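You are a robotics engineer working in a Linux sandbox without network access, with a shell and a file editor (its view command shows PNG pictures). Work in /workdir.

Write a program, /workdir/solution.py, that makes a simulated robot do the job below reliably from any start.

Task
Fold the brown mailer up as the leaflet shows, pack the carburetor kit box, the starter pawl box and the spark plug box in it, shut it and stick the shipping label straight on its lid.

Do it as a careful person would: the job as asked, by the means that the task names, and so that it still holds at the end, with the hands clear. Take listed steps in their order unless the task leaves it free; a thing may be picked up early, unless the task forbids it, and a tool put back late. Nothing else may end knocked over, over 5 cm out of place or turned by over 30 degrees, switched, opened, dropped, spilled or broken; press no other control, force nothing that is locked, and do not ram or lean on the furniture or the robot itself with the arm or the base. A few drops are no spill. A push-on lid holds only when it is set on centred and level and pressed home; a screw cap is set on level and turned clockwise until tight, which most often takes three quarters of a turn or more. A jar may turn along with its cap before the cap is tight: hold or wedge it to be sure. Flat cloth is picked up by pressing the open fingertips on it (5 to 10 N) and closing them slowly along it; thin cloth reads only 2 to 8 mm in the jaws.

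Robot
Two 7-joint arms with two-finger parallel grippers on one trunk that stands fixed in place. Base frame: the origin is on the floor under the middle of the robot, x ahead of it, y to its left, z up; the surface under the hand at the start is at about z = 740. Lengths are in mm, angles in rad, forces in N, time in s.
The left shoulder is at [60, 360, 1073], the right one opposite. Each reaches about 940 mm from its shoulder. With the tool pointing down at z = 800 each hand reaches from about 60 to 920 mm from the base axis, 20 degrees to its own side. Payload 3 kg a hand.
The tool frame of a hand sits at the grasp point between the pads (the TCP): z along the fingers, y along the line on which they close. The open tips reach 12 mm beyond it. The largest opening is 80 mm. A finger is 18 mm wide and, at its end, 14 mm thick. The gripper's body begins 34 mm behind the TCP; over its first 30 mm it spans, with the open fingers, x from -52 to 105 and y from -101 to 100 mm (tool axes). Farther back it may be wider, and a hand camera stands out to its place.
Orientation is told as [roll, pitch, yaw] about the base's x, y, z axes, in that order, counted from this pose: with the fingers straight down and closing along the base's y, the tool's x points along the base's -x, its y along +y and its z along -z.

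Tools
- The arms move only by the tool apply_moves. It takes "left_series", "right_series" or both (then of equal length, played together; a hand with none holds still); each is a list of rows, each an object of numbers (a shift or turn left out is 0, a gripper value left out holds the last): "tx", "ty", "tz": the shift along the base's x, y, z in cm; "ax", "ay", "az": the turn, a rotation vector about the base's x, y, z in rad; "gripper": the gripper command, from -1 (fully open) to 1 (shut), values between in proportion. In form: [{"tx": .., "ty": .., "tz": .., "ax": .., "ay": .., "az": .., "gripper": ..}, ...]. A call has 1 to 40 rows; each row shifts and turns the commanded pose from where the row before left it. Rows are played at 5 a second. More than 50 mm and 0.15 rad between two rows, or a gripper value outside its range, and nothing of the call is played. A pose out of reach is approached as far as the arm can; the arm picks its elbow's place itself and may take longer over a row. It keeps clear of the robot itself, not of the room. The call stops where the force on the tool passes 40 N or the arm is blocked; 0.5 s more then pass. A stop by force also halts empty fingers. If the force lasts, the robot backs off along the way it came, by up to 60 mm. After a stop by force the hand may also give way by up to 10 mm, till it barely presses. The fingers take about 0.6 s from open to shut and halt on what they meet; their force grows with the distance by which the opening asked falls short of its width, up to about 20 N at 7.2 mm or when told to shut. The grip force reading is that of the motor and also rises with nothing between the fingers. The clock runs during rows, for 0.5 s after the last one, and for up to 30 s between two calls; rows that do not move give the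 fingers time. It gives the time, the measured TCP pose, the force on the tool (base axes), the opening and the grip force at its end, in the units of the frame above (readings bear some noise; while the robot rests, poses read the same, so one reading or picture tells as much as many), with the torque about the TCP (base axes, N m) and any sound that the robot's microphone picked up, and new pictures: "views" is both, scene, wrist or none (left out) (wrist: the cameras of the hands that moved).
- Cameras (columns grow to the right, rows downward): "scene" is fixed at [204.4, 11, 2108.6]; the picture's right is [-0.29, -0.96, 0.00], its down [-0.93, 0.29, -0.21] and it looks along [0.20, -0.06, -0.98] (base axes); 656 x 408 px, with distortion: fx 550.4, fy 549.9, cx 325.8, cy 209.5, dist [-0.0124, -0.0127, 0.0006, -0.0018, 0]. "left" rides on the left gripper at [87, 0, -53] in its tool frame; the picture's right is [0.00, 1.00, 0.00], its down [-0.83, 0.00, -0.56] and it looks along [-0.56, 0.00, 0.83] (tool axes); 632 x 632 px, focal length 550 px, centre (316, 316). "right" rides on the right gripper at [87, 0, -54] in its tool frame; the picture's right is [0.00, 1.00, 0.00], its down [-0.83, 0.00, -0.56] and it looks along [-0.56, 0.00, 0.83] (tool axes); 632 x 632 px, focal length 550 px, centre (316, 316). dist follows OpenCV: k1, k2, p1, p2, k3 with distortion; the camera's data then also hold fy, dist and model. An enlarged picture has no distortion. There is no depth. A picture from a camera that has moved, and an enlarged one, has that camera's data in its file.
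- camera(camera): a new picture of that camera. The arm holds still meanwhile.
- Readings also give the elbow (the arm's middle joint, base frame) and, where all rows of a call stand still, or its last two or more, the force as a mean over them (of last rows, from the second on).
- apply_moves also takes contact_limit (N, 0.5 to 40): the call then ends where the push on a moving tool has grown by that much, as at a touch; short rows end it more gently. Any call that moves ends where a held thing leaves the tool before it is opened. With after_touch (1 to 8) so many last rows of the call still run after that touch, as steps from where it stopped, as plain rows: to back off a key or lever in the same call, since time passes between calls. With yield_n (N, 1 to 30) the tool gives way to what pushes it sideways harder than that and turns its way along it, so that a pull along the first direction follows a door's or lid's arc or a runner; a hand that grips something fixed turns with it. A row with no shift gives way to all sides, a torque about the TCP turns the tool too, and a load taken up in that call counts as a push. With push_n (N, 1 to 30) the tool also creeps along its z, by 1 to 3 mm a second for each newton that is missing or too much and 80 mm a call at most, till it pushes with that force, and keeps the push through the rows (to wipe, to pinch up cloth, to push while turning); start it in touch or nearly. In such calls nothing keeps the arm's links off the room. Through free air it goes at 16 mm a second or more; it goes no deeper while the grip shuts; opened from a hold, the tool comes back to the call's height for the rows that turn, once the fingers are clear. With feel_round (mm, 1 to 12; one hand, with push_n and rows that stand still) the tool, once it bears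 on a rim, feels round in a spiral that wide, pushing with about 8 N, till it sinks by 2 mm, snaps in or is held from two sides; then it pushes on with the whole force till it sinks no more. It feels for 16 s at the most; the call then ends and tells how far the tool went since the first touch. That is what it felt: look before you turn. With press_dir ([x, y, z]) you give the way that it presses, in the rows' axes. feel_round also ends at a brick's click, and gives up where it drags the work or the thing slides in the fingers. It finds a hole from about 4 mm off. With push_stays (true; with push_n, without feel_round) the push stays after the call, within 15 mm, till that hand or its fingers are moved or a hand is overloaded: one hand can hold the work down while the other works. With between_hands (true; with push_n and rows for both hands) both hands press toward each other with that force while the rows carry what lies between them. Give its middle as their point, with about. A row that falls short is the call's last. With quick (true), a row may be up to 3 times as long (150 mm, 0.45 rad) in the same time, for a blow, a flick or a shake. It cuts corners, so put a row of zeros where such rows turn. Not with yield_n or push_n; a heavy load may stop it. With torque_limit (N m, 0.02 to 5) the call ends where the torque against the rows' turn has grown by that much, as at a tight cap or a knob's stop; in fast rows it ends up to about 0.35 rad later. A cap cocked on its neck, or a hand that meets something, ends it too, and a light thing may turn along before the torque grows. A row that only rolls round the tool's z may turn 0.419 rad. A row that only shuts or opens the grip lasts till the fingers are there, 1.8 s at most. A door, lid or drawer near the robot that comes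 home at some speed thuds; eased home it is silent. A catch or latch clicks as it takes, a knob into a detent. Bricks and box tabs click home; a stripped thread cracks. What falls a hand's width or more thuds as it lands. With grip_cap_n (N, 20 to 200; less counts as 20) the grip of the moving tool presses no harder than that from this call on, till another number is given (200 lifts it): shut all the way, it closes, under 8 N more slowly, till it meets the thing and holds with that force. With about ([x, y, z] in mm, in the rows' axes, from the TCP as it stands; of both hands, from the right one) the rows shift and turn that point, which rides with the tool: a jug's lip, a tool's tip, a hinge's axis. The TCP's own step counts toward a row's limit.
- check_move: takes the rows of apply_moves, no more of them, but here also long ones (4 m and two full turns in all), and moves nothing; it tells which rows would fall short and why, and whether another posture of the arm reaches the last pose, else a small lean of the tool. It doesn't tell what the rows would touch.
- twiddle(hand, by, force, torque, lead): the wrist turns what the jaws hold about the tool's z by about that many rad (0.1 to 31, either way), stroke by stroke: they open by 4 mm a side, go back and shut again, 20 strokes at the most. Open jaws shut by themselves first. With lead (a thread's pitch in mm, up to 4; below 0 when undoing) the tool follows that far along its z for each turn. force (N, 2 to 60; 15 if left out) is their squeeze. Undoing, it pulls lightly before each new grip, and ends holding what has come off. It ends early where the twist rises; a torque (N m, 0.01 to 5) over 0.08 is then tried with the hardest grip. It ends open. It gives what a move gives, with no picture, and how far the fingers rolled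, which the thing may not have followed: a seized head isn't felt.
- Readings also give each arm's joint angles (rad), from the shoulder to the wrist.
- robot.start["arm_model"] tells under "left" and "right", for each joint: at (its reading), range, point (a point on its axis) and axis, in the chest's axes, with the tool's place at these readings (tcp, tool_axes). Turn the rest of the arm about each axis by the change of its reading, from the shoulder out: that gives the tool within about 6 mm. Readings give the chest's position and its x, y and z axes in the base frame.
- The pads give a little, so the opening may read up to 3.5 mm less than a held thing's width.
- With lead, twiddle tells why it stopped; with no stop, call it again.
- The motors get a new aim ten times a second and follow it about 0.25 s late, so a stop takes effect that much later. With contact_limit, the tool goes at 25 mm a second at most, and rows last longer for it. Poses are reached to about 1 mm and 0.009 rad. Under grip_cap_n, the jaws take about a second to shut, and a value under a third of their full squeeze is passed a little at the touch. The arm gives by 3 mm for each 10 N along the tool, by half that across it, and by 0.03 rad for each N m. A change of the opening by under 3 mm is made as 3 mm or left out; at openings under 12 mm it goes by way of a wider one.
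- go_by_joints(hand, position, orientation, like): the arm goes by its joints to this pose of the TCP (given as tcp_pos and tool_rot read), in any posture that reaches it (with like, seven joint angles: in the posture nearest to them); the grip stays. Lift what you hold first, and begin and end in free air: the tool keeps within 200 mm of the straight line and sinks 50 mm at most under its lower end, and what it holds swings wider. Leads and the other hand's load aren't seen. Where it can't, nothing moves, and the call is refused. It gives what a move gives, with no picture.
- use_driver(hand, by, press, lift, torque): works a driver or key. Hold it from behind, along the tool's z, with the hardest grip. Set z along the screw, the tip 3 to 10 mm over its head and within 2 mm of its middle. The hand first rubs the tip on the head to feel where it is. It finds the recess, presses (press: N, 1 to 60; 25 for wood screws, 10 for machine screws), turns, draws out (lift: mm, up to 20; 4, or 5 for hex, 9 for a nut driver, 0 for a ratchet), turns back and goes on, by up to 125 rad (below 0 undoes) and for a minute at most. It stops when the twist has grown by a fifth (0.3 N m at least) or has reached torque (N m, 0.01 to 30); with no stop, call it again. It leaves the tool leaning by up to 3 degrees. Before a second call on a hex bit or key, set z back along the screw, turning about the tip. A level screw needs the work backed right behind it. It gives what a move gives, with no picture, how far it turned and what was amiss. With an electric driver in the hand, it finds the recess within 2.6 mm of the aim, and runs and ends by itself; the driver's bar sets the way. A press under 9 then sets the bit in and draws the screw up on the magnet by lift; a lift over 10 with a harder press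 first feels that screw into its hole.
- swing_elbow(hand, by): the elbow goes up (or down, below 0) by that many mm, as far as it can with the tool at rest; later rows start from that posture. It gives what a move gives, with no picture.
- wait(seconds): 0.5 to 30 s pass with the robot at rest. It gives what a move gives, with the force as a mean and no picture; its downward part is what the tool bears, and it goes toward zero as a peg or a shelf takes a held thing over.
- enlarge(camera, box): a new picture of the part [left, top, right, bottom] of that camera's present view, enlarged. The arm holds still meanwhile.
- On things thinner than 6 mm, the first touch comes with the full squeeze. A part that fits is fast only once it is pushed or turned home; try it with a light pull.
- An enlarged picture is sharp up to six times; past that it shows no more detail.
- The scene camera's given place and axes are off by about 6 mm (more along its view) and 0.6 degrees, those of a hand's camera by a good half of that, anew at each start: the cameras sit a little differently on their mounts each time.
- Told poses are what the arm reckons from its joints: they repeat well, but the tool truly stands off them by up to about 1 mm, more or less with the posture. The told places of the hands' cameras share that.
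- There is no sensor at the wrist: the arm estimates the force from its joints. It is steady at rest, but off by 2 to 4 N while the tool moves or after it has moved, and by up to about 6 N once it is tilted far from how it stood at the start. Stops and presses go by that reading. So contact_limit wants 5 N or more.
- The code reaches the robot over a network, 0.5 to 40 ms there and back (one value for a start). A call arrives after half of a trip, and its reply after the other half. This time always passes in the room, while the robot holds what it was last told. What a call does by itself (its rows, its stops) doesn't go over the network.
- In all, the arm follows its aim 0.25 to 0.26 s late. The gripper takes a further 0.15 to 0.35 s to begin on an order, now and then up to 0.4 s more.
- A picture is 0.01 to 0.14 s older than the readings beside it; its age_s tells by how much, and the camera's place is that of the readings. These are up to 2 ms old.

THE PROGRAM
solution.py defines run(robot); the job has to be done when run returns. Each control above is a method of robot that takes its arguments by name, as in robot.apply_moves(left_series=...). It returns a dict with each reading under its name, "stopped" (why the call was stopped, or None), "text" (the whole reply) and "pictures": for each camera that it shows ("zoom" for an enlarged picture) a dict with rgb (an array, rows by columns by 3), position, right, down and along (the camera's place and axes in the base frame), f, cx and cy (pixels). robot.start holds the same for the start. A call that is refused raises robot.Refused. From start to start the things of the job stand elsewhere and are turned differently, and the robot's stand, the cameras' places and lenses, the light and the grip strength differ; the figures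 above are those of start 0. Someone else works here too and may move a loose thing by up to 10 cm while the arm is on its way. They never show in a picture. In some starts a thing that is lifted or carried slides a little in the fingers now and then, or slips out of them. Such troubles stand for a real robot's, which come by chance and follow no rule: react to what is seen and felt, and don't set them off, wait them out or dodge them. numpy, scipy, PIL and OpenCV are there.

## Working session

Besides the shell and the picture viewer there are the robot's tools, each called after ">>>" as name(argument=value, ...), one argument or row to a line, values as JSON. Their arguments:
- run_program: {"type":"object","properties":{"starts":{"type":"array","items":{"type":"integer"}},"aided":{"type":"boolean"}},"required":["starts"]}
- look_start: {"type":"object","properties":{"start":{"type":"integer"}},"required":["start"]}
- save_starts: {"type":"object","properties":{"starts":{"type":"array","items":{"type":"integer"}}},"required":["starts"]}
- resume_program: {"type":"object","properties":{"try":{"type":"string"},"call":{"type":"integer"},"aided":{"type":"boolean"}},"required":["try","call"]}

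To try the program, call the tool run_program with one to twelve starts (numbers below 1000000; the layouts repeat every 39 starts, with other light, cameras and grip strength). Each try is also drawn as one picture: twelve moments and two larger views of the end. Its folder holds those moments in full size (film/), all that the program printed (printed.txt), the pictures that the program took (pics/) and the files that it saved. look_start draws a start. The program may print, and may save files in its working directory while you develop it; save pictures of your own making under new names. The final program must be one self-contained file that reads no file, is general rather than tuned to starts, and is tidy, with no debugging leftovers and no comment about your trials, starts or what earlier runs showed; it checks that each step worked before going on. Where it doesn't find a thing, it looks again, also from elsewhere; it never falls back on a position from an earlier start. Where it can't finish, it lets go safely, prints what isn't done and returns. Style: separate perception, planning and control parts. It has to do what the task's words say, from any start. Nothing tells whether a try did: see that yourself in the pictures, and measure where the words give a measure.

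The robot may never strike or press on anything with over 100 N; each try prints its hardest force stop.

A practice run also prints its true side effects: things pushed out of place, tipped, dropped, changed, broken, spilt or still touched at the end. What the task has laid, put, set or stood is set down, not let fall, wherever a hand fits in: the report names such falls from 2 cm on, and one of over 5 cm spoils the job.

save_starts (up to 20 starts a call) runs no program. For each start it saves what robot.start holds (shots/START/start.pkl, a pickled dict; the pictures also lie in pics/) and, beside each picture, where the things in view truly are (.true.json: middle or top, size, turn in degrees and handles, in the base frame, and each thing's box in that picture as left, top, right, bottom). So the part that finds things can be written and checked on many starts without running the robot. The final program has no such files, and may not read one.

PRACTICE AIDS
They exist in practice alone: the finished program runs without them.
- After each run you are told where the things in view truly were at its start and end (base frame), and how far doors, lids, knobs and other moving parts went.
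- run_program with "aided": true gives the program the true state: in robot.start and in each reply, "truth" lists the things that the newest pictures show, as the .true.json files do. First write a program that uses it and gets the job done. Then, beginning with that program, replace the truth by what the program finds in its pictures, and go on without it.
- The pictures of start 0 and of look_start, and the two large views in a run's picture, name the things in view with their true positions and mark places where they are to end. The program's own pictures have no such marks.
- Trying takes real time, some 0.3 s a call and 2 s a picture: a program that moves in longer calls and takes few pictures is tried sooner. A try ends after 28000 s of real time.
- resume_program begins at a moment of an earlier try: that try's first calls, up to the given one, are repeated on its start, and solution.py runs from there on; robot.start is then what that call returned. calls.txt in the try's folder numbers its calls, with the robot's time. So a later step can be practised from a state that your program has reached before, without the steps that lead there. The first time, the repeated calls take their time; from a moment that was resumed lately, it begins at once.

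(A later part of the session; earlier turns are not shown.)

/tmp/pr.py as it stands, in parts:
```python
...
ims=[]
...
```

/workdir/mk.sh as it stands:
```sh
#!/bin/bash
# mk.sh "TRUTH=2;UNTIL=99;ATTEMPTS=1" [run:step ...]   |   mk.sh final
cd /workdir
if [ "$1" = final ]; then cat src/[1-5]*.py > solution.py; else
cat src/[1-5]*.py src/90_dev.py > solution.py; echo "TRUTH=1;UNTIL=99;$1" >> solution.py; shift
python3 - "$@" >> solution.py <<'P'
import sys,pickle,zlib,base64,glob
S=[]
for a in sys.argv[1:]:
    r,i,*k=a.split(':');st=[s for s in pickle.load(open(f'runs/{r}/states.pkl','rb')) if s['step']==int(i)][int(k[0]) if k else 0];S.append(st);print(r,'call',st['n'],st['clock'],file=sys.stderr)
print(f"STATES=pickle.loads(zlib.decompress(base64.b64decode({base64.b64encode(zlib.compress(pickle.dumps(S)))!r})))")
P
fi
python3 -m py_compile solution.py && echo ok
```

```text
truly, at the end (base frame, mm): brown mailer middle [482.0, -23.0, 741.0], turned -90.0 degrees; shipping label middle [483.0, -41.0, 806.0], turned -91.0 degrees; brown mailer right wall top middle [481.0, -118.0, 807.0], turned to 86.9 degrees (shut 90.0, open 0.0); brown mailer left wall top middle [483.0, 73.0, 807.0], turned to 79.5 degrees (shut 90.0, open 0.0); brown mailer right outer wall middle [481.0, -121.0, 774.0], turned to 89.6 degrees (shut 90.0, open 0.0); brown mailer left outer wall middle [483.0, 76.0, 774.0], turned to 89.7 degrees (shut 90.0, open 0.0); brown mailer right lid wing middle [482.0, -110.0, 780.0], turned to 89.1 degrees (shut 90.0, open 0.0); brown mailer left inner wall middle [483.0, 69.0, 776.0], turned to 99.7 degrees (shut 90.0, open 0.0); brown mailer right inner wall middle [481.0, -114.0, 775.0], turned to 92.5 degrees (shut 90.0, open 0.0); brown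 mailer left lid wing middle [484.0, 65.0, 780.0], turned to 89.1 degrees (shut 90.0, open 0.0); brown mailer left front ear middle [449.0, 73.0, 773.0], turned to 89.6 degrees (shut 90.0, open 0.0); brown mailer right front ear middle [447.0, -117.0, 773.0], turned to 89.5 degrees (shut 90.0, open 0.0); brown mailer lid middle [483.0, -23.0, 804.0], turned to 91.4 degrees (shut 90.0, open 0.0); label feeder middle [524.0, -513.0, 777.0], turned -56.0 degrees; brown mailer back wall middle [543.0, -23.0, 774.0], turned to 90.8 degrees (shut 90.0, open 0.0); brown mailer tuck flap middle [423.0, -22.0, 773.0], turned to 88.2 degrees (shut 90.0, open 0.0)
truly, parts that move: brown mailer right outer wall turns from 90 (shut) to 0 (open) degrees: 0 at the start, 0 to 90.4 on the way, 89.6 at the end; brown mailer right back ear turns from 90 (shut) to 0 (open) degrees: 0 at the start, -9.1 to 149.3 on the way, 89.5 at the end; brown mailer right wall top turns from 90 (shut) to 0 (open) degrees: 0 at the start, -0.1 to 98.8 on the way, 86.9 at the end; brown mailer right inner wall turns from 90 (shut) to 0 (open) degrees: 0 at the start, 0 to 107.5 on the way, 92.5 at the end; brown mailer back wall turns from 90 (shut) to 0 (open) degrees: -0 at the start, -0 to 139.3 on the way, 90.8 at the end; brown mailer right front ear turns from 90 (shut) to 0 (open) degrees: -0 at the start, -24.3 to 151.6 on the way, 89.5 at the end; brown mailer right lid wing turns from 90 (shut) to 0 (open) degrees: 0 at the start, 0 to 149 on the way, 89.1 at the end; brown mailer front wall turns from 90 (shut) to 0 (open) degrees: 0 at the start, 0 to 145.2 on the way, 89.4 at the end
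Trying to shut the lid: stopped in row 15 (right hand): the force on the tool passed its limit at 40 N (the readings are from after the stop); the commanded pose is now the measured one
The job is done.

start 179: the program ran to its end; ended at 877 s after 567 calls; force stops 0; side effects: none; picture: runs/084_start179/film.png
truly, at the start (base frame, mm): brown mailer middle [491.0, 165.0, 741.0], turned -129.0 degrees; carburetor kit box middle [652.0, 446.0, 748.0], turned 95.0 degrees; brown mailer inside top [494.0, 162.0, 743.0], turned -129.0 degrees; starter pawl box middle [757.0, 246.0, 748.0], turned 75.0 degrees; spark plug box middle [489.0, 458.0, 751.0], turned -135.0 degrees; shipping label middle [683.0, -301.0, 815.0], turned -75.0 degrees; brown mailer left front ear middle [495.0, 318.0, 741.0], turned to -0.0 degrees (shut 90.0, open 0.0); brown mailer right back ear middle [486.0, 11.0, 741.0], turned to 0.0 degrees (shut 90.0, open 0.0); brown mailer right lid wing middle [567.0, -40.0, 741.0], turned to 0.0 degrees (shut 90.0, open 0.0); brown mailer left wall top middle [596.0, 294.0, 741.0], turned to 0.0 degrees (shut 90.0, open 0.0); brown mailer left outer wall middle [573.0, 266.0, 741.0], turned to 0.0 degrees (shut 90.0, open 0.0); brown mailer left inner wall middle [618.0, 322.0, 741.0], turned to 0.0 degrees (shut 90.0, open 0.0); brown mailer right wall top middle [386.0, 35.0, 741.0], turned to 0.0 degrees (shut 90.0, open 0.0); brown mailer right inner wall middle [364.0, 7.0, 741.0], turned to 0.0 degrees (shut 90.0, open 0.0); brown mailer right outer wall middle [409.0, 63.0, 741.0], turned to 0.0 degrees (shut 90.0, open 0.0); brown mailer front wall middle [418.0, 223.0, 741.0], turned to 0.0 degrees (shut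 90.0, open 0.0)
truly, at the end (base frame, mm): brown mailer middle [413.0, -38.0, 741.0], turned -91.0 degrees; shipping label middle [416.0, -56.0, 806.0], turned -91.0 degrees; brown mailer left wall top middle [415.0, 57.0, 807.0], turned to 80.9 degrees (shut 90.0, open 0.0); brown mailer right wall top middle [410.0, -133.0, 807.0], turned to 84.2 degrees (shut 90.0, open 0.0); brown mailer left outer wall middle [415.0, 61.0, 774.0], turned to 89.6 degrees (shut 90.0, open 0.0); brown mailer left lid wing middle [415.0, 50.0, 780.0], turned to 89.1 degrees (shut 90.0, open 0.0); brown mailer left inner wall middle [415.0, 54.0, 776.0], turned to 98.4 degrees (shut 90.0, open 0.0); brown mailer right outer wall middle [410.0, -136.0, 774.0], turned to 89.6 degrees (shut 90.0, open 0.0); brown mailer right lid wing middle [411.0, -125.0, 780.0], turned to 89.1 degrees (shut 90.0, open 0.0); brown mailer right inner wall middle [411.0, -129.0, 775.0], turned to 95.1 degrees (shut 90.0, open 0.0); brown mailer left front ear middle [380.0, 58.0, 773.0], turned to 89.6 degrees (shut 90.0, open 0.0); brown mailer right front ear middle [376.0, -132.0, 773.0], turned to 89.5 degrees (shut 90.0, open 0.0); label feeder middle [715.0, -292.0, 777.0], turned -75.0 degrees; brown mailer lid middle [413.0, -38.0, 804.0], turned to 91.4 degrees (shut 90.0, open 0.0); brown mailer back wall middle [474.0, -39.0, 774.0], turned to 90.8 degrees (shut 90.0, open 0.0); brown mailer tuck flap middle [354.0, -37.0, 773.0], turned to 88.2 degrees (shut 90.0, open 0.0)
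truly, parts that move: brown mailer left front ear turns from 90 (shut) to 0 (open) degrees: -0 at the start, -17.4 to 151.6 on the way, 89.6 at the end; brown mailer right back ear turns from 90 (shut) to 0 (open) degrees: 0 at the start, -13.4 to 145.5 on the way, 89.6 at the end; brown mailer right lid wing turns from 90 (shut) to 0 (open) degrees: 0 at the start, 0 to 147.8 on the way, 89.1 at the end; brown mailer left wall top turns from 90 (shut) to 0 (open) degrees: 0 at the start, -0.1 to 83.1 on the way, 80.9 at the end; brown mailer left outer wall turns from 90 (shut) to 0 (open) degrees: 0 at the start, 0 to 90.4 on the way, 89.6 at the end; brown mailer left inner wall turns from 90 (shut) to 0 (open) degrees: 0 at the start, 0 to 110.3 on the way, 98.4 at the end; brown mailer right wall top turns from 90 (shut) to 0 (open) degrees: 0 at the start, -0.1 to 98.8 on the way, 84.2 at the end; brown mailer right inner wall turns from 90 (shut) to 0 (open) degrees: 0 at the start, 0 to 110.4 on the way, 95.1 at the end
The job is done.

start 181: the program ran to its end; ended at 939 s after 594 calls; force stops 1, the hardest at 40 N; side effects: none; picture: runs/084_start181/film.png
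truly, at the start (base frame, mm): brown mailer middle [660.0, -82.0, 741.0], turned 132.0 degrees; carburetor kit box middle [531.0, 203.0, 748.0], turned 73.0 degrees; brown mailer inside top [657.0, -85.0, 743.0], turned 132.0 degrees; starter pawl box middle [887.0, 227.0, 748.0], turned -118.0 degrees; spark plug box middle [639.0, 298.0, 751.0], turned 1.0 degrees; shipping label middle [755.0, -392.0, 815.0], turned -86.0 degrees; brown mailer lid middle [521.0, -207.0, 741.0], turned to -0.0 degrees (shut 90.0, open 0.0); brown mailer left lid wing middle [595.0, -290.0, 741.0], turned to 0.0 degrees (shut 90.0, open 0.0); brown mailer tuck flap middle [455.0, -266.0, 741.0], turned to -0.0 degrees (shut 90.0, open 0.0); brown mailer back wall middle [590.0, -145.0, 741.0], turned to -0.0 degrees (shut 90.0, open 0.0); brown mailer left back ear middle [673.0, -235.0, 741.0], turned to 0.0 degrees (shut 90.0, open 0.0); brown mailer right lid wing middle [446.0, -124.0, 741.0], turned to 0.0 degrees (shut 90.0, open 0.0); brown mailer right back ear middle [509.0, -53.0, 741.0], turned to 0.0 degrees (shut 90.0, open 0.0); brown mailer right inner wall middle [525.0, 68.0, 741.0], turned to 0.0 degrees (shut 90.0, open 0.0); brown mailer left outer wall middle [748.0, -180.0, 741.0], turned to 0.0 degrees (shut 90.0, open 0.0); brown mailer right front ear middle [648.0, 71.0, 741.0], turned to -0.0 degrees (shut 90.0, open 0.0)
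truly, at the end (base frame, mm): brown mailer middle [467.0, -5.0, 741.0], turned -90.0 degrees; shipping label middle [471.0, -27.0, 806.0], turned -90.0 degrees; brown mailer right wall top middle [467.0, -100.0, 807.0], turned to 85.6 degrees (shut 90.0, open 0.0); brown mailer left wall top middle [468.0, 90.0, 807.0], turned to 80.1 degrees (shut 90.0, open 0.0); brown mailer right outer wall middle [467.0, -104.0, 774.0], turned to 89.6 degrees (shut 90.0, open 0.0); brown mailer left outer wall middle [468.0, 93.0, 774.0], turned to 89.7 degrees (shut 90.0, open 0.0); brown mailer right lid wing middle [468.0, -93.0, 780.0], turned to 89.1 degrees (shut 90.0, open 0.0); brown mailer right inner wall middle [467.0, -97.0, 775.0], turned to 93.7 degrees (shut 90.0, open 0.0); brown mailer left inner wall middle [468.0, 86.0, 776.0], turned to 99.2 degrees (shut 90.0, open 0.0); brown mailer left lid wing middle [469.0, 82.0, 780.0], turned to 89.1 degrees (shut 90.0, open 0.0); brown mailer left front ear middle [434.0, 90.0, 773.0], turned to 89.6 degrees (shut 90.0, open 0.0); brown mailer right front ear middle [433.0, -100.0, 773.0], turned to 89.5 degrees (shut 90.0, open 0.0); brown mailer lid middle [468.0, -5.0, 804.0], turned to 91.5 degrees (shut 90.0, open 0.0); brown mailer back wall middle [529.0, -5.0, 774.0], turned to 90.7 degrees (shut 90.0, open 0.0); brown mailer tuck flap middle [409.0, -5.0, 773.0], turned to 88.1 degrees (shut 90.0, open 0.0); brown mailer front wall middle [406.0, -5.0, 774.0], turned to 89.4 degrees (shut 90.0, open 0.0)
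truly, parts that move: brown mailer lid turns from 90 (shut) to 0 (open) degrees: -0 at the start, -47 to 91.5 on the way, 91.5 at the end; brown mailer left lid wing turns from 90 (shut) to 0 (open) degrees: 0 at the start, 0 to 149.7 on the way, 89.1 at the end; brown mailer tuck flap turns from 90 (shut) to 0 (open) degrees: -0 at the start, -3.5 to 120.3 on the way, 88.1 at the end; brown mailer back wall turns from 90 (shut) to 0 (open) degrees: -0 at the start, -0 to 140.2 on the way, 90.7 at the end; brown mailer left back ear turns from 90 (shut) to 0 (open) degrees: 0 at the start, -11.1 to 149.8 on the way, 89.6 at the end; brown mailer right lid wing turns from 90 (shut) to 0 (open) degrees: 0 at the start, 0 to 149.6 on the way, 89.1 at the end; brown mailer right back ear turns from 90 (shut) to 0 (open) degrees: 0 at the start, -0.9 to 148.2 on the way, 89.5 at the end; brown mailer right inner wall turns from 90 (shut) to 0 (open) degrees: 0 at the start, 0 to 101.6 on the way, 93.7 at the end
Trying to shut the lid: stopped in row 13 (right hand): the force on the tool passed its limit at 40 N (the readings are from after the stop); the commanded pose is now the measured one
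The job is done.

start 188: the program ran to its end; ended at 1098 s after 735 calls; force stops 2, the hardest at 40 N; side effects: none; picture: runs/084_start188/film.png
truly, at the start (base frame, mm): brown mailer middle [478.0, -109.0, 741.0], turned -91.0 degrees; carburetor kit box middle [755.0, 308.0, 748.0], turned 87.0 degrees; brown mailer inside top [482.0, -109.0, 743.0], turned -91.0 degrees; starter pawl box middle [594.0, 364.0, 748.0], turned 164.0 degrees; spark plug box middle [504.0, 284.0, 751.0], turned 21.0 degrees; shipping label middle [465.0, -416.0, 815.0], turned -90.0 degrees; brown mailer right back ear middle [569.0, -232.0, 741.0], turned to 0.0 degrees (shut 90.0, open 0.0); brown mailer right outer wall middle [476.0, -240.0, 741.0], turned to 0.0 degrees (shut 90.0, open 0.0); brown mailer right wall top middle [476.0, -276.0, 741.0], turned to 0.0 degrees (shut 90.0, open 0.0); brown mailer right inner wall middle [475.0, -311.0, 741.0], turned to 0.0 degrees (shut 90.0, open 0.0); label feeder middle [498.0, -416.0, 777.0], turned -90.0 degrees; brown mailer back wall middle [572.0, -110.0, 741.0], turned to -0.0 degrees (shut 90.0, open 0.0); brown mailer right lid wing middle [664.0, -223.0, 741.0], turned to 0.0 degrees (shut 90.0, open 0.0); brown mailer right front ear middle [384.0, -230.0, 741.0], turned to -0.0 degrees (shut 90.0, open 0.0); brown mailer lid middle [664.0, -111.0, 741.0], turned to -0.0 degrees (shut 90.0, open 0.0); brown mailer front wall middle [384.0, -107.0, 741.0], turned to 0.0 degrees (shut 90.0, open 0.0)
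truly, at the end (base frame, mm): brown mailer middle [464.0, -30.0, 741.0], turned -91.0 degrees; shipping label middle [466.0, -53.0, 806.0], turned -91.0 degrees; brown mailer left wall top middle [465.0, 65.0, 807.0], turned to 81.4 degrees (shut 90.0, open 0.0); brown mailer right wall top middle [462.0, -125.0, 807.0], turned to 86.3 degrees (shut 90.0, open 0.0); brown mailer left outer wall middle [466.0, 69.0, 774.0], turned to 89.6 degrees (shut 90.0, open 0.0); brown mailer right outer wall middle [462.0, -128.0, 774.0], turned to 89.6 degrees (shut 90.0, open 0.0); brown mailer left lid wing middle [466.0, 58.0, 780.0], turned to 89.1 degrees (shut 90.0, open 0.0); brown mailer left inner wall middle [465.0, 62.0, 776.0], turned to 97.9 degrees (shut 90.0, open 0.0); brown mailer left front ear middle [431.0, 66.0, 773.0], turned to 89.5 degrees (shut 90.0, open 0.0); brown mailer right lid wing middle [463.0, -117.0, 780.0], turned to 89.1 degrees (shut 90.0, open 0.0); brown mailer right inner wall middle [463.0, -121.0, 775.0], turned to 93.1 degrees (shut 90.0, open 0.0); brown mailer right front ear middle [428.0, -124.0, 773.0], turned to 89.5 degrees (shut 90.0, open 0.0); brown mailer lid middle [465.0, -30.0, 804.0], turned to 91.5 degrees (shut 90.0, open 0.0); brown mailer back wall middle [525.0, -31.0, 774.0], turned to 90.7 degrees (shut 90.0, open 0.0); brown mailer tuck flap middle [405.0, -29.0, 773.0], turned to 88.1 degrees (shut 90.0, open 0.0); brown mailer front wall middle [402.0, -29.0, 774.0], turned to 89.3 degrees (shut 90.0, open 0.0)
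truly, parts that move: brown mailer right back ear turns from 90 (shut) to 0 (open) degrees: 0 at the start, -11.6 to 148.5 on the way, 89.6 at the end; brown mailer right outer wall turns from 90 (shut) to 0 (open) degrees: 0 at the start, 0 to 90.4 on the way, 89.6 at the end; brown mailer right wall top turns from 90 (shut) to 0 (open) degrees: 0 at the start, -0.1 to 98.7 on the way, 86.3 at the end; brown mailer right inner wall turns from 90 (shut) to 0 (open) degrees: 0 at the start, 0 to 109.2 on the way, 93.1 at the end; brown mailer back wall turns from 90 (shut) to 0 (open) degrees: -0 at the start, -0 to 140.5 on the way, 90.7 at the end; brown mailer right lid wing turns from 90 (shut) to 0 (open) degrees: 0 at the start, 0 to 148.5 on the way, 89.1 at the end; brown mailer right front ear turns from 90 (shut) to 0 (open) degrees: -0 at the start, -21.8 to 151.7 on the way, 89.5 at the end; brown mailer lid turns from 90 (shut) to 0 (open) degrees: -0 at the start, -50 to 91.5 on the way, 91.5 at the end
Trying to fold the back wall up: stopped in row 37 (right hand): the force on the tool passed its limit at 40 N (the readings are from after the stop); the commanded pose is now the measured one
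Trying to pack the spark plug box: the fingers have lost their hold
Trying to shut the lid: stopped in row 9 (right hand): the force on the tool passed its limit at 40 N (the readings are from after the stop); the commanded pose is now the measured one
Trying to shut the lid: the lid stays open
The job is done.

start 191: the program ran to its end; ended at 870 s after 546 calls; force stops 0; side effects: none; picture: runs/084_start191/film.png
truly, at the start (base frame, mm): brown mailer middle [560.0, -1.0, 741.0], turned -102.0 degrees; carburetor kit box middle [829.0, 172.0, 748.0], turned 40.0 degrees; brown mailer inside top [564.0, -2.0, 743.0], turned -102.0 degrees; starter pawl box middle [673.0, 381.0, 748.0], turned 161.0 degrees; spark plug box middle [756.0, 230.0, 751.0], turned -89.0 degrees; shipping label middle [783.0, -345.0, 815.0], turned -95.0 degrees; brown mailer left inner wall middle [602.0, 197.0, 741.0], turned to 0.0 degrees (shut 90.0, open 0.0); brown mailer left wall top middle [595.0, 162.0, 741.0], turned to 0.0 degrees (shut 90.0, open 0.0); brown mailer left outer wall middle [587.0, 127.0, 741.0], turned to 0.0 degrees (shut 90.0, open 0.0); brown mailer left front ear middle [495.0, 138.0, 741.0], turned to -0.0 degrees (shut 90.0, open 0.0); brown mailer right back ear middle [625.0, -140.0, 741.0], turned to 0.0 degrees (shut 90.0, open 0.0); brown mailer left back ear middle [676.0, 99.0, 741.0], turned to 0.0 degrees (shut 90.0, open 0.0); brown mailer right lid wing middle [720.0, -149.0, 741.0], turned to 0.0 degrees (shut 90.0, open 0.0); brown mailer right outer wall middle [533.0, -129.0, 741.0], turned to 0.0 degrees (shut 90.0, open 0.0); brown mailer right wall top middle [525.0, -164.0, 741.0], turned to 0.0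 degrees (shut 90.0, open 0.0); brown mailer back wall middle [652.0, -21.0, 741.0], turned to -0.0 degrees (shut 90.0, open 0.0)
truly, at the end (base frame, mm): brown mailer middle [508.0, 52.0, 741.0], turned -89.0 degrees; shipping label middle [512.0, 31.0, 806.0], turned -89.0 degrees; brown mailer left wall top middle [506.0, 147.0, 807.0], turned to 81.7 degrees (shut 90.0, open 0.0); brown mailer right wall top middle [509.0, -43.0, 807.0], turned to 86.0 degrees (shut 90.0, open 0.0); brown mailer left outer wall middle [506.0, 150.0, 774.0], turned to 89.6 degrees (shut 90.0, open 0.0); brown mailer right outer wall middle [510.0, -47.0, 774.0], turned to 89.6 degrees (shut 90.0, open 0.0); brown mailer left lid wing middle [507.0, 139.0, 780.0], turned to 89.1 degrees (shut 90.0, open 0.0); brown mailer left inner wall middle [506.0, 143.0, 775.0], turned to 97.6 degrees (shut 90.0, open 0.0); brown mailer right lid wing middle [510.0, -35.0, 780.0], turned to 89.1 degrees (shut 90.0, open 0.0); brown mailer right inner wall middle [509.0, -39.0, 775.0], turned to 93.4 degrees (shut 90.0, open 0.0); brown mailer right front ear middle [475.0, -44.0, 773.0], turned to 89.5 degrees (shut 90.0, open 0.0); brown mailer left front ear middle [472.0, 147.0, 773.0], turned to 89.5 degrees (shut 90.0, open 0.0); brown mailer lid middle [509.0, 52.0, 804.0], turned to 91.5 degrees (shut 90.0, open 0.0); brown mailer back wall middle [569.0, 53.0, 774.0], turned to 90.7 degrees (shut 90.0, open 0.0); brown mailer tuck flap middle [449.0, 51.0, 773.0], turned to 88.1 degrees (shut 90.0, open 0.0); brown mailer front wall middle [446.0, 51.0, 774.0], turned to 89.3 degrees (shut 90.0, open 0.0)
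truly, parts that move: brown mailer left inner wall turns from 90 (shut) to 0 (open) degrees: 0 at the start, 0 to 109.5 on the way, 97.6 at the end; brown mailer left wall top turns from 90 (shut) to 0 (open) degrees: 0 at the start, -0.1 to 84.8 on the way, 81.7 at the end; brown mailer left outer wall turns from 90 (shut) to 0 (open) degrees: 0 at the start, 0 to 90.4 on the way, 89.6 at the end; brown mailer left front ear turns from 90 (shut) to 0 (open) degrees: -0 at the start, -18.3 to 152.5 on the way, 89.5 at the end; brown mailer right back ear turns from 90 (shut) to 0 (open) degrees: 0 at the start, -0.9 to 146.8 on the way, 89.6 at the end; brown mailer left back ear turns from 90 (shut) to 0 (open) degrees: 0 at the start, -7.5 to 149.9 on the way, 89.6 at the end; brown mailer right lid wing turns from 90 (shut) to 0 (open) degrees: 0 at the start, -1 to 148.4 on the way, 89.1 at the end; brown mailer right outer wall turns from 90 (shut) to 0 (open) degrees: 0 at the start, 0 to 90.4 on the way, 89.6 at the end
The job is done.
```

```bash
cd /workdir; cmp solution.py runs/084_start156/solution.py && echo same; ls runs/084_start156 runs/084_start156/film; ls runs/084_start156/pics | wc -l; ls runs/084_start156/pics | tail -8; sed -n 150,260p runs/084_start156/calls.txt | awk '{printf "%s:%s:%s  ",$1,$2,substr($4,1,5)}'
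```

```text
same
runs/084_start156:
calls.txt
film
film.png
pics
printed.txt
solution.py

runs/084_start156/film:
00_0s.png
01_30s.png
02_67s.png
03_115s.png
04_175s.png
05_281s.png
06_418s.png
07_503s.png
08_611s.png
09_769s.png
10_919s.png
11_1082s.png
400
710_right.json
710_right.png
723_zoom.json
723_zoom.png
724_left.json
724_left.png
725_right.json
725_right.png
150:214.7:apply  151:216.7:go_by  152:217.9:go_by  153:218.0:enlar  154:218.0:camer  155:218.0:camer  156:220.0:go_by  157:221.1:apply  158:222.7:go_by  159:224.2:go_by  160:224.2:enlar  161:224.2:camer  162:224.2:camer  163:226.3:apply  164:229.5:apply  165:229.5:enlar  166:229.5:camer  167:229.6:camer  168:234.7:apply  169:238.8:apply  170:241.3:apply  171:242.2:apply  172:245.0:go_by  173:246.5:apply  174:249.4:apply  175:250.6:apply  176:251.7:apply  177:257.8:apply  178:262.3:wait  179:266.8:apply  180:266.8:enlar  181:266.8:camer  182:266.9:camer  183:272.3:apply  184:280.9:apply  185:281.8:apply  186:292.3:wait  187:298.0:apply  188:300.5:apply  189:302.2:apply  190:304.2:go_by  191:306.7:go_by  192:308.6:go_by  193:311.4:go_by  194:311.4:enlar  195:311.4:camer  196:311.4:camer  197:313.2:apply  198:314.5:go_by  199:315.9:go_by  200:315.9:enlar  201:316.0:camer  202:316.0:camer  203:318.1:apply  204:321.6:apply  205:324.9:apply  206:327.5:apply  207:329.1:go_by  208:329.1:enlar  209:329.1:camer  210:329.2:camer  211:330.9:apply  212:332.1:go_by  213:333.8:apply  214:335.0:go_by  215:335.0:enlar  216:335.1:camer  217:335.1:camer  218:336.8:apply  219:339.8:apply  220:340.9:apply  221:342.0:apply  222:343.7:apply  223:349.3:apply  224:355.8:wait  225:358.3:apply  226:359.4:apply  227:361.0:go_by  228:362.9:go_by  229:364.4:apply  230:364.4:enlar  231:364.5:camer  232:364.5:camer  233:366.6:apply  234:369.8:go_by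  235:370.9:apply  236:372.5:go_by  237:372.5:enlar  238:372.5:camer  239:372.6:camer  240:375.1:apply  241:378.5:apply  242:379.2:apply  243:380.9:apply  244:385.9:apply  245:392.4:wait  246:394.7:apply  247:395.8:apply  248:399.0:go_by  249:401.1:apply  250:401.1:enlar  251:401.2:camer  252:401.2:camer  253:404.1:apply  254:405.3:go_by  255:406.4:go_by  256:407.9:apply  257:409.1:go_by  258:409.1:enlar  259:409.2:camer  260:409.2:camer  
```

View /workdir/runs/084_start156/film.png

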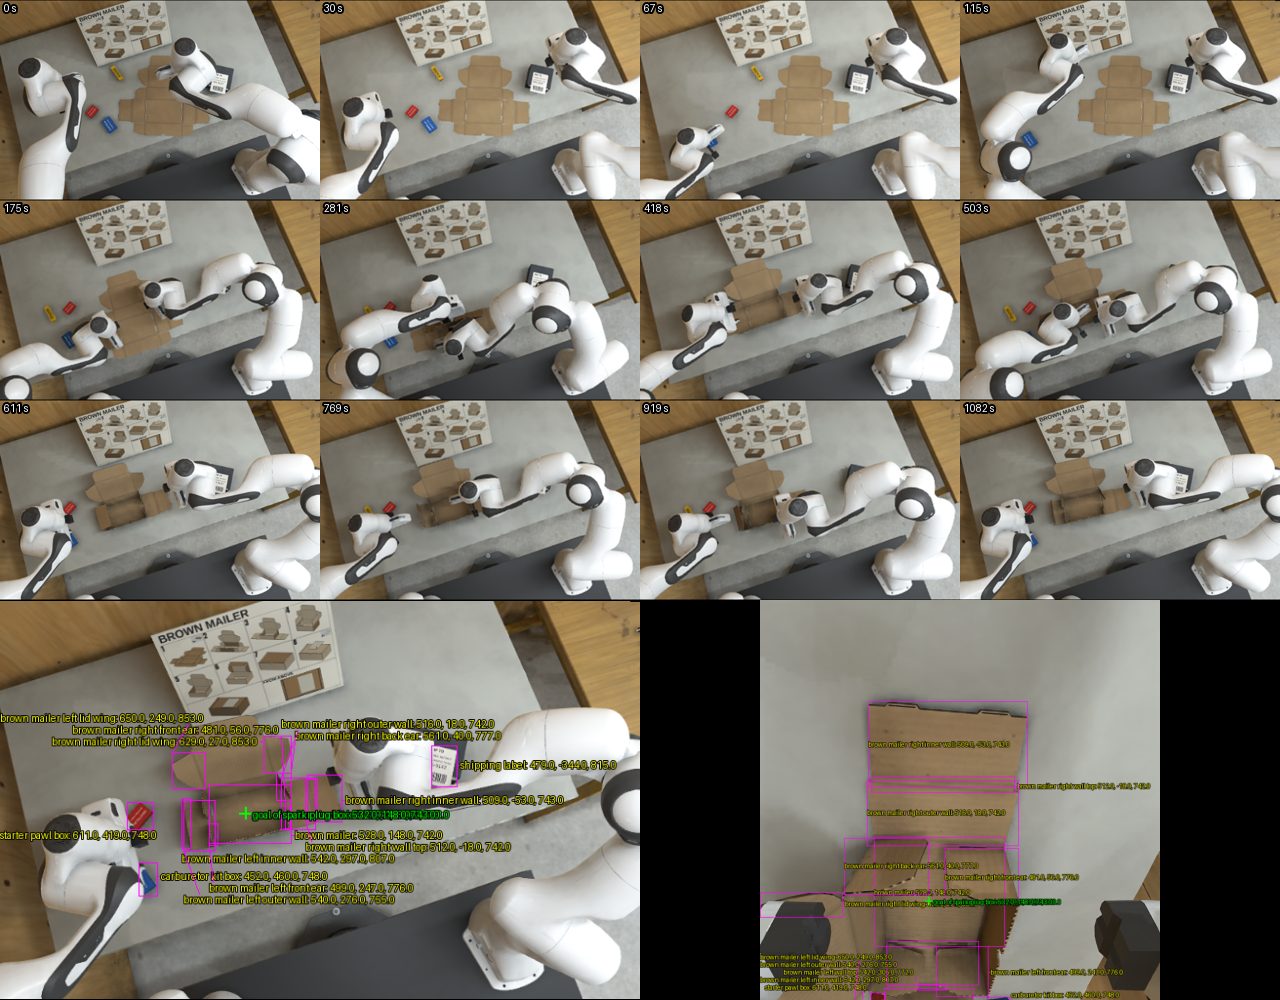

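```bash
cd /workdir; sed -n 260,420p runs/084_start156/calls.txt | awk '{printf "%s:%.0f:%s ",$1,$2,substr($4,1,2)}'; echo; ls runs/084_start156/pics | grep png | tr '\n' ' ' | cut -c1-3500; sed -n 330,336p runs/084_start156/calls.txt
```

```text
260:409:ca 261:411:ap 262:414:ap 263:415:ap 264:416:ap 265:418:ap 266:423:ap 267:430:wa 268:432:ap 269:434:ap 270:436:go 271:438:go 272:439:ap 273:439:en 274:439:ca 275:439:ca 276:442:ap 277:442:ap 278:444:ap 279:444:ap 280:445:ap 281:446:go 282:447:ap 283:448:go 284:448:ca 285:448:en 286:448:ca 287:449:ca 288:453:go 289:454:go 290:454:en 291:454:ca 292:454:ca 293:456:ap 294:459:ap 295:460:ap 296:461:ap 297:463:ap 298:465:ap 299:472:wa 300:474:ap 301:475:ap 302:479:go 303:480:ap 304:480:en 305:480:ca 306:480:ca 307:483:ap 308:485:go 309:487:go 310:488:ap 311:490:go 312:490:en 313:490:ca 314:490:ca 315:492:ap 316:495:ap 317:496:ap 318:498:ap 319:503:ap 320:509:wa 321:511:ap 322:512:ap 323:516:go 324:518:ap 325:518:en 326:518:ca 327:518:ca 328:520:ap 329:522:go 330:523:ap 331:524:go 332:524:en 333:524:ca 334:524:ca 335:526:ap 336:529:ap 337:529:en 338:529:ca 339:529:ca 340:532:ap 341:534:ap 342:536:ap 343:541:ap 344:544:ap 345:545:ap 346:548:go 347:549:go 348:550:ap 349:552:ap 350:554:ap 351:554:en 352:554:ca 353:554:ca 354:561:ap 355:563:ap 356:566:ap 357:568:ap 358:569:ap 359:571:ap 360:574:ap 361:576:ap 362:579:ap 363:581:ap 364:584:ap 365:587:ap 366:589:ap 367:595:ap 368:597:ap 369:598:ap 370:599:ap 371:600:ap 372:601:ap 373:602:ap 374:604:ap 375:605:ap 376:607:go 377:608:ap 378:611:go 379:611:ca 380:611:en 381:611:ca 382:611:ca 383:617:ap 384:619:go 385:620:ap 386:622:go 387:623:go 388:623:en 389:623:ca 390:623:ca 391:626:ap 392:628:ap 393:628:en 394:628:ca 395:628:ca 396:631:ap 397:633:ap 398:635:ap 399:640:ap 400:643:ap 401:644:ap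 402:647:go 403:648:go 404:649:ap 405:651:ap 406:654:ap 407:654:en 408:654:ca 409:654:ca 410:662:ap 411:664:ap 412:665:ap 413:666:ap 414:668:ap 415:674:ap 416:676:ap 417:677:ap 418:679:ap 419:680:ap 420:681:ap 
000_left.png 000_right.png 000_scene.png 004_scene.png 005_left.png 006_right.png 007_zoom.png 010_left.png 011_scene.png 017_left.png 018_scene.png 022_left.png 023_scene.png 031_right.png 032_scene.png 035_right.png 036_scene.png 045_left.png 046_scene.png 066_left.png 067_scene.png 087_left.png 088_scene.png 097_left.png 098_scene.png 104_left.png 105_scene.png 109_left.png 110_scene.png 130_zoom.png 131_left.png 132_right.png 137_zoom.png 138_left.png 139_right.png 142_zoom.png 143_left.png 144_right.png 149_zoom.png 150_left.png 151_right.png 159_zoom.png 160_left.png 161_right.png 178_zoom.png 179_left.png 180_right.png 186_zoom.png 187_left.png 188_right.png 191_zoom.png 192_left.png 193_right.png 209_zoom.png 210_left.png 211_right.png 225_zoom.png 226_left.png 227_right.png 232_zoom.png 233_left.png 234_right.png 240_zoom.png 241_left.png 242_right.png 248_zoom.png 249_left.png 250_right.png 264_zoom.png 265_left.png 266_right.png 271_zoom.png 272_left.png 273_right.png 286_zoom.png 287_left.png 288_right.png 294_zoom.png 295_left.png 296_right.png 310_zoom.png 311_left.png 312_right.png 322_scene.png 323_zoom.png 324_left.png 325_right.png 328_zoom.png 329_left.png 330_right.png 343_zoom.png 344_left.png 345_right.png 351_zoom.png 352_left.png 353_right.png 365_zoom.png 366_left.png 367_right.png 372_zoom.png 373_left.png 374_right.png 378_zoom.png 379_left.png 380_right.png 392_zoom.png 393_left.png 394_right.png 422_scene.png 423_zoom.png 424_left.png 425_right.png 431_zoom.png 432_left.png 433_right.png 436_zoom.png 437_left.png 438_right.png 451_zoom.png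 452_left.png 453_right.png 471_scene.png 472_zoom.png 473_left.png 474_right.png 480_zoom.png 481_left.png 482_right.png 488_zoom.png 489_left.png 490_right.png 496_zoom.png 497_left.png 498_right.png 501_zoom.png 502_left.png 503_right.png 516_zoom.png 517_left.png 518_right.png 536_scene.png 537_zoom.png 538_left.png 539_right.png 545_zoom.png 546_left.png 547_right.png 553_zoom.png 554_left.png 555_right.png 561_zoom.png 562_left.png 563_right.png 566_zoom.png 567_left.png 568_right.png 581_zoom.png 582_left.png 583_right.png 598_scene.png 599_zoom.png 600_left.png 601_right.png 607_zoom.png 608_left.png 609_right.png 615_zoom.png 616_left.png 617_right.png 623_zoom.png 624_left.png 625_right.png 628_zoom.png 629_left.png 630_right.png 643_zoom.png 644_left.png 645_right.png 668_zoom.png 669_left.png 670_right.png 679_scene.png 680_zoom.png 681_left.png 682_right.png 686_zoom.png 687_left.png 688_right.png 695_zoom.png 696_left.png 697_right.png 703_zoom.png 704_left.png 705_right.png 708_zoom.png 709_left.png 710_right.png 723_zoom.png 724_left.png 725_right.png 
330 523.1 s apply_moves
331 523.9 s go_by_joints
332 523.9 s enlarge
333 523.9 s camera
334 524.0 s camera
335 526.0 s apply_moves
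336 529.2 s apply_moves
```

```bash
cd /workdir; cat > /tmp/mont.py <<'E'
import sys,cv2,numpy as np
r,out,cols=sys.argv[1],sys.argv[2],int(sys.argv[3]);S=int(sys.argv[4]);ims=[]
for n in sys.argv[5:]:
    im=cv2.imread(f'/workdir/runs/{r}/pics/{n}.png');k=S/max(im.shape[:2]);im=cv2.resize(im,None,fx=k,fy=k,interpolation=cv2.INTER_AREA)
    c=np.zeros((S,S,3),np.uint8);c[:im.shape[0],:im.shape[1]]=im[:S,:S];cv2.putText(c,n,(4,16),0,.55,(0,255,255),2);ims.append(c)
while len(ims)%cols:ims.append(ims[0]*0)
cv2.imwrite(out,np.vstack([np.hstack(ims[i:i+cols]) for i in range(0,len(ims),cols)]))
E
python3 /tmp/mont.py 084_start156 v/a156.png 4 400 310_zoom 311_left 343_zoom 344_left 378_zoom 379_left 380_right 392_zoom 393_left 394_right 423_zoom 424_left
```

```text
(no output)
```

View /workdir/v/a156.png

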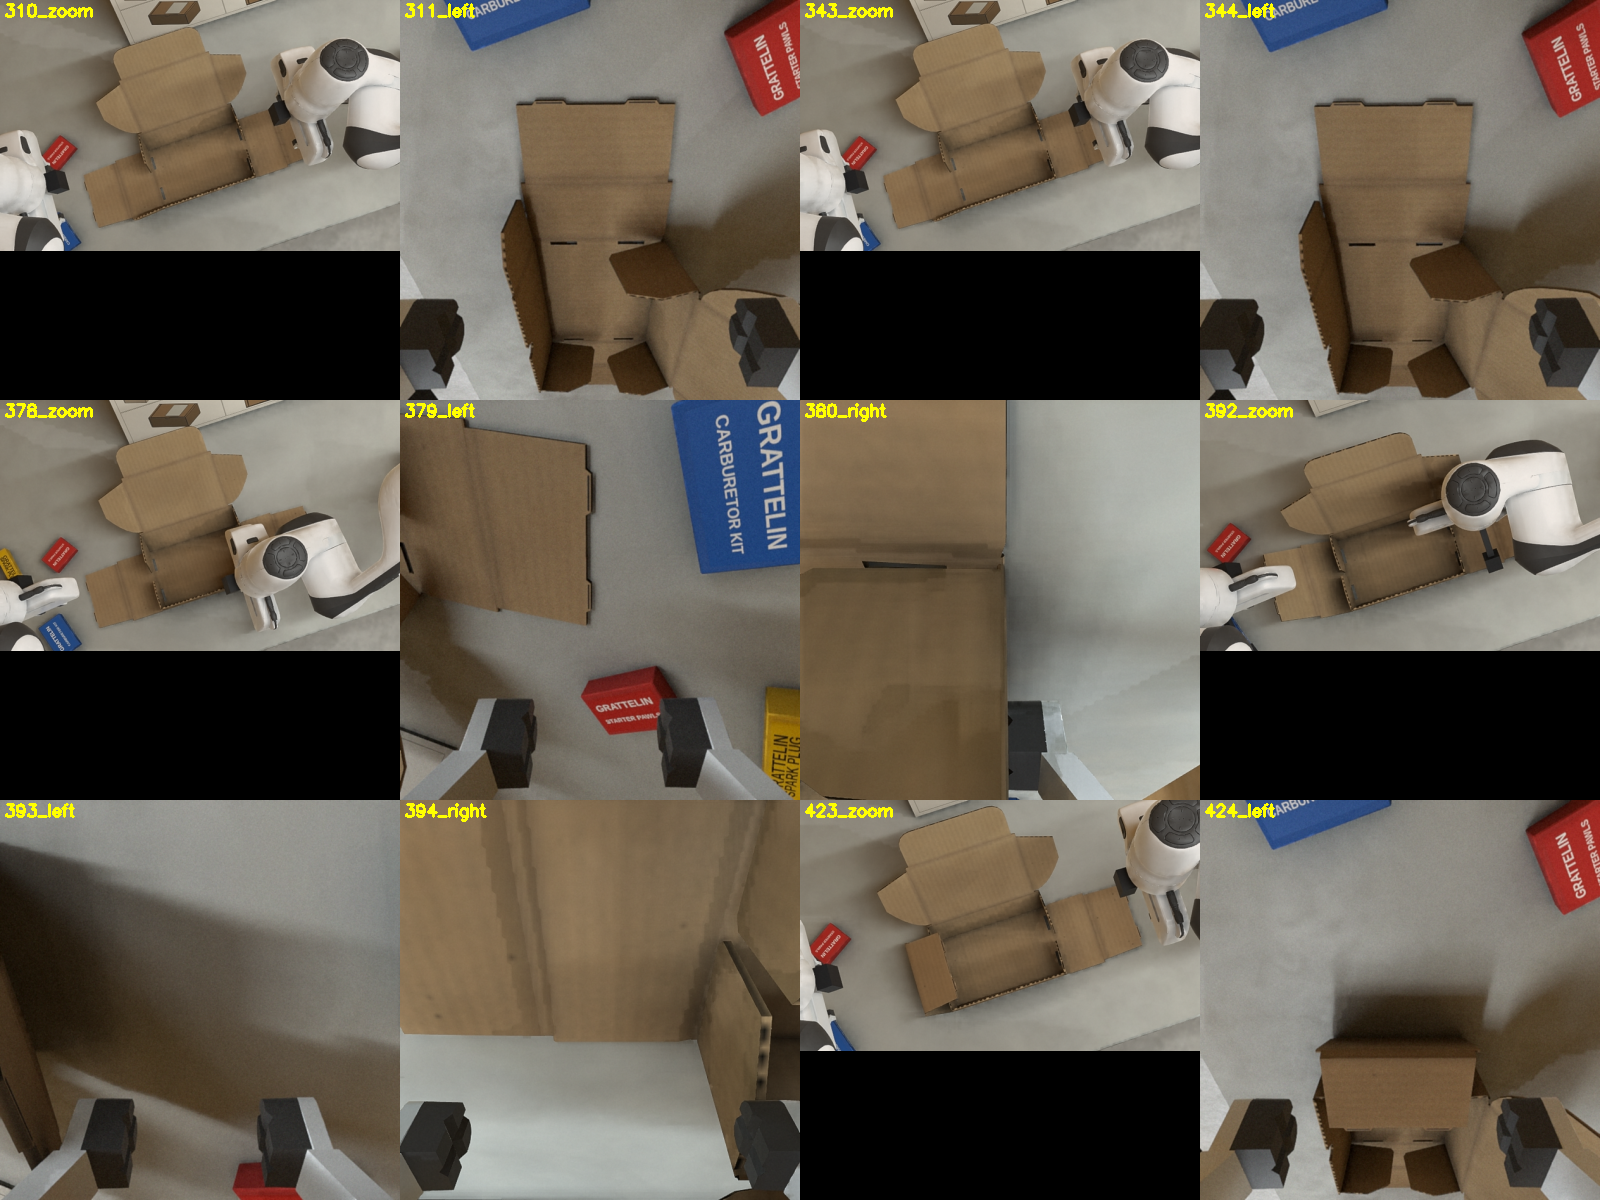

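```bash
cd /workdir; cp solution.py /tmp/solution_084.py; ./mk.sh "TRUTH=0;UNTIL=18;ATTEMPTS=2"
```

```text
ok
```

>>> run_program(
  starts=[156,181],
  aided=true,
)

```text
start 156: the program ran to its end; ended at 786 s after 508 calls; force stops 1, the hardest at 47 N; side effects: none; picture: runs/085_start156/film.png
truly, at the start (base frame, mm): brown mailer middle [442.0, -40.0, 741.0], turned -110.0 degrees; carburetor kit box middle [463.0, 248.0, 748.0], turned 18.0 degrees; brown mailer inside top [446.0, -41.0, 743.0], turned -110.0 degrees; starter pawl box middle [557.0, 313.0, 748.0], turned 124.0 degrees; spark plug box middle [712.0, 132.0, 751.0], turned -163.0 degrees; shipping label middle [479.0, -344.0, 815.0], turned -121.0 degrees; brown mailer back wall middle [531.0, -72.0, 741.0], turned to -0.0 degrees (shut 90.0, open 0.0); brown mailer right back ear middle [487.0, -186.0, 741.0], turned to 0.0 degrees (shut 90.0, open 0.0); brown mailer right lid wing middle [580.0, -209.0, 741.0], turned to 0.0 degrees (shut 90.0, open 0.0); brown mailer lid middle [617.0, -104.0, 741.0], turned to -0.0 degrees (shut 90.0, open 0.0); brown mailer right outer wall middle [397.0, -162.0, 741.0], turned to 0.0 degrees (shut 90.0, open 0.0); brown mailer tuck flap middle [701.0, -135.0, 741.0], turned to -0.0 degrees (shut 90.0, open 0.0); brown mailer right wall top middle [385.0, -196.0, 741.0], turned to 0.0 degrees (shut 90.0, open 0.0); label feeder middle [507.0, -361.0, 777.0], turned -121.0 degrees; brown mailer left lid wing middle [656.0, 0.0, 741.0], turned to 0.0 degrees (shut 90.0, open 0.0); brown mailer left back ear middle [572.0, 43.0, 741.0], turned to 0.0 degrees (shut 90.0, open 0.0)
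truly, at the end (base frame, mm): brown mailer middle [441.0, 38.0, 741.0], turned -90.0 degrees; carburetor kit box middle [446.0, 80.0, 751.0], turned 0.0 degrees; brown mailer inside top [445.0, 38.0, 743.0], turned -90.0 degrees; starter pawl box middle [444.0, -5.0, 751.0], turned -180.0 degrees; spark plug box middle [445.0, 35.0, 754.0], turned 180.0 degrees; shipping label middle [479.0, -344.0, 815.0], turned -121.0 degrees; brown mailer right lid wing middle [526.0, -74.0, 861.0], turned to 1.1 degrees (shut 90.0, open 0.0); brown mailer left lid wing middle [507.0, 128.0, 872.0], turned to 82.7 degrees (shut 90.0, open 0.0); brown mailer right wall top middle [440.0, -57.0, 807.0], turned to 86.8 degrees (shut 90.0, open 0.0); brown mailer left wall top middle [441.0, 134.0, 807.0], turned to 80.5 degrees (shut 90.0, open 0.0); label feeder middle [507.0, -361.0, 777.0], turned -121.0 degrees; brown mailer right outer wall middle [440.0, -60.0, 774.0], turned to 89.6 degrees (shut 90.0, open 0.0); brown mailer left back ear middle [475.0, 133.0, 772.0], turned to 89.6 degrees (shut 90.0, open 0.0); brown mailer left outer wall middle [441.0, 137.0, 774.0], turned to 89.6 degrees (shut 90.0, open 0.0); brown mailer right inner wall middle [440.0, -53.0, 775.0], turned to 92.5 degrees (shut 90.0, open 0.0); brown mailer left inner wall middle [441.0, 130.0, 776.0], turned to 98.7 degrees (shut 90.0, open 0.0)
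truly, parts that move: brown mailer back wall turns from 90 (shut) to 0 (open) degrees: -0 at the start, -0 to 142.1 on the way, 90.7 at the end; brown mailer right back ear turns from 90 (shut) to 0 (open) degrees: 0 at the start, -14.9 to 148.8 on the way, 89.5 at the end; brown mailer right lid wing turns from 90 (shut) to 0 (open) degrees: 0 at the start, 0 to 2 on the way, 1.1 at the end; brown mailer lid turns from 90 (shut) to 0 (open) degrees: -0 at the start, -50.3 to 9.4 on the way, -26.5 at the end; brown mailer right outer wall turns from 90 (shut) to 0 (open) degrees: 0 at the start, 0 to 90.4 on the way, 89.6 at the end; brown mailer tuck flap turns from 90 (shut) to 0 (open) degrees: -0 at the start, -4 to 0.7 on the way, -1.4 at the end; brown mailer right wall top turns from 90 (shut) to 0 (open) degrees: 0 at the start, -0.1 to 98.9 on the way, 86.8 at the end; brown mailer left lid wing turns from 90 (shut) to 0 (open) degrees: 0 at the start, 0 to 147.2 on the way, 82.7 at the end
Trying to fold the left lid wing in: the left lid wing stays at 63 degrees
Trying to fold the left lid wing in: stopped in row 4 (left hand): the force on the tool passed its limit at 47 N (the readings are from after the stop); the commanded pose is now the measured one
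undone ['fold the left lid wing in'] 786s

start 181: the program ran to its end; ended at 861 s after 545 calls; force stops 0; side effects: none; picture: runs/085_start181/film.png
truly, at the start (base frame, mm): brown mailer middle [660.0, -82.0, 741.0], turned 132.0 degrees; carburetor kit box middle [531.0, 203.0, 748.0], turned 73.0 degrees; brown mailer inside top [657.0, -85.0, 743.0], turned 132.0 degrees; starter pawl box middle [887.0, 227.0, 748.0], turned -118.0 degrees; spark plug box middle [639.0, 298.0, 751.0], turned 1.0 degrees; shipping label middle [755.0, -392.0, 815.0], turned -86.0 degrees; brown mailer lid middle [521.0, -207.0, 741.0], turned to -0.0 degrees (shut 90.0, open 0.0); brown mailer left lid wing middle [595.0, -290.0, 741.0], turned to 0.0 degrees (shut 90.0, open 0.0); brown mailer tuck flap middle [455.0, -266.0, 741.0], turned to -0.0 degrees (shut 90.0, open 0.0); brown mailer back wall middle [590.0, -145.0, 741.0], turned to -0.0 degrees (shut 90.0, open 0.0); brown mailer left back ear middle [673.0, -235.0, 741.0], turned to 0.0 degrees (shut 90.0, open 0.0); brown mailer right lid wing middle [446.0, -124.0, 741.0], turned to 0.0 degrees (shut 90.0, open 0.0); brown mailer right back ear middle [509.0, -53.0, 741.0], turned to 0.0 degrees (shut 90.0, open 0.0); brown mailer right inner wall middle [525.0, 68.0, 741.0], turned to 0.0 degrees (shut 90.0, open 0.0); brown mailer left outer wall middle [748.0, -180.0, 741.0], turned to 0.0 degrees (shut 90.0, open 0.0); brown mailer right front ear middle [648.0, 71.0, 741.0], turned to -0.0 degrees (shut 90.0, open 0.0)
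truly, at the end (base frame, mm): brown mailer middle [464.0, -1.0, 741.0], turned -91.0 degrees; shipping label middle [755.0, -392.0, 815.0], turned -86.0 degrees; brown mailer left wall top middle [466.0, 94.0, 807.0], turned to 80.7 degrees (shut 90.0, open 0.0); brown mailer right wall top middle [462.0, -97.0, 807.0], turned to 87.3 degrees (shut 90.0, open 0.0); brown mailer left outer wall middle [467.0, 97.0, 774.0], turned to 89.6 degrees (shut 90.0, open 0.0); brown mailer left lid wing middle [467.0, 86.0, 780.0], turned to 89.1 degrees (shut 90.0, open 0.0); brown mailer left inner wall middle [466.0, 90.0, 776.0], turned to 98.6 degrees (shut 90.0, open 0.0); brown mailer left front ear middle [432.0, 94.0, 773.0], turned to 89.6 degrees (shut 90.0, open 0.0); brown mailer right outer wall middle [462.0, -100.0, 774.0], turned to 89.6 degrees (shut 90.0, open 0.0); brown mailer right lid wing middle [463.0, -89.0, 780.0], turned to 89.1 degrees (shut 90.0, open 0.0); brown mailer right inner wall middle [462.0, -93.0, 775.0], turned to 92.0 degrees (shut 90.0, open 0.0); brown mailer lid middle [465.0, -1.0, 805.0], turned to 90.7 degrees (shut 90.0, open 0.0); brown mailer back wall middle [525.0, -3.0, 774.0], turned to 91.1 degrees (shut 90.0, open 0.0); brown mailer tuck flap middle [406.0, 0.0, 774.0], turned to 88.9 degrees (shut 90.0, open 0.0); brown mailer front wall middle [403.0, 0.0, 774.0], turned to 89.3 degrees (shut 90.0, open 0.0); label feeder middle [788.0, -390.0, 777.0], turned -86.0 degrees
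truly, parts that move: brown mailer lid turns from 90 (shut) to 0 (open) degrees: -0 at the start, -44.8 to 90.7 on the way, 90.7 at the end; brown mailer left lid wing turns from 90 (shut) to 0 (open) degrees: 0 at the start, 0 to 147.8 on the way, 89.1 at the end; brown mailer tuck flap turns from 90 (shut) to 0 (open) degrees: -0 at the start, -2.1 to 113.2 on the way, 88.9 at the end; brown mailer back wall turns from 90 (shut) to 0 (open) degrees: -0 at the start, -0 to 137.9 on the way, 91.1 at the end; brown mailer left back ear turns from 90 (shut) to 0 (open) degrees: 0 at the start, -6.2 to 149.6 on the way, 89.6 at the end; brown mailer right lid wing turns from 90 (shut) to 0 (open) degrees: 0 at the start, 0 to 149.5 on the way, 89.1 at the end; brown mailer right back ear turns from 90 (shut) to 0 (open) degrees: 0 at the start, -1 to 147.3 on the way, 89.6 at the end; brown mailer right inner wall turns from 90 (shut) to 0 (open) degrees: 0 at the start, 0 to 110.1 on the way, 92 at the end
Trying to fold the left lid wing in: the fingers missed the tuck flap
undone [] 860s
```

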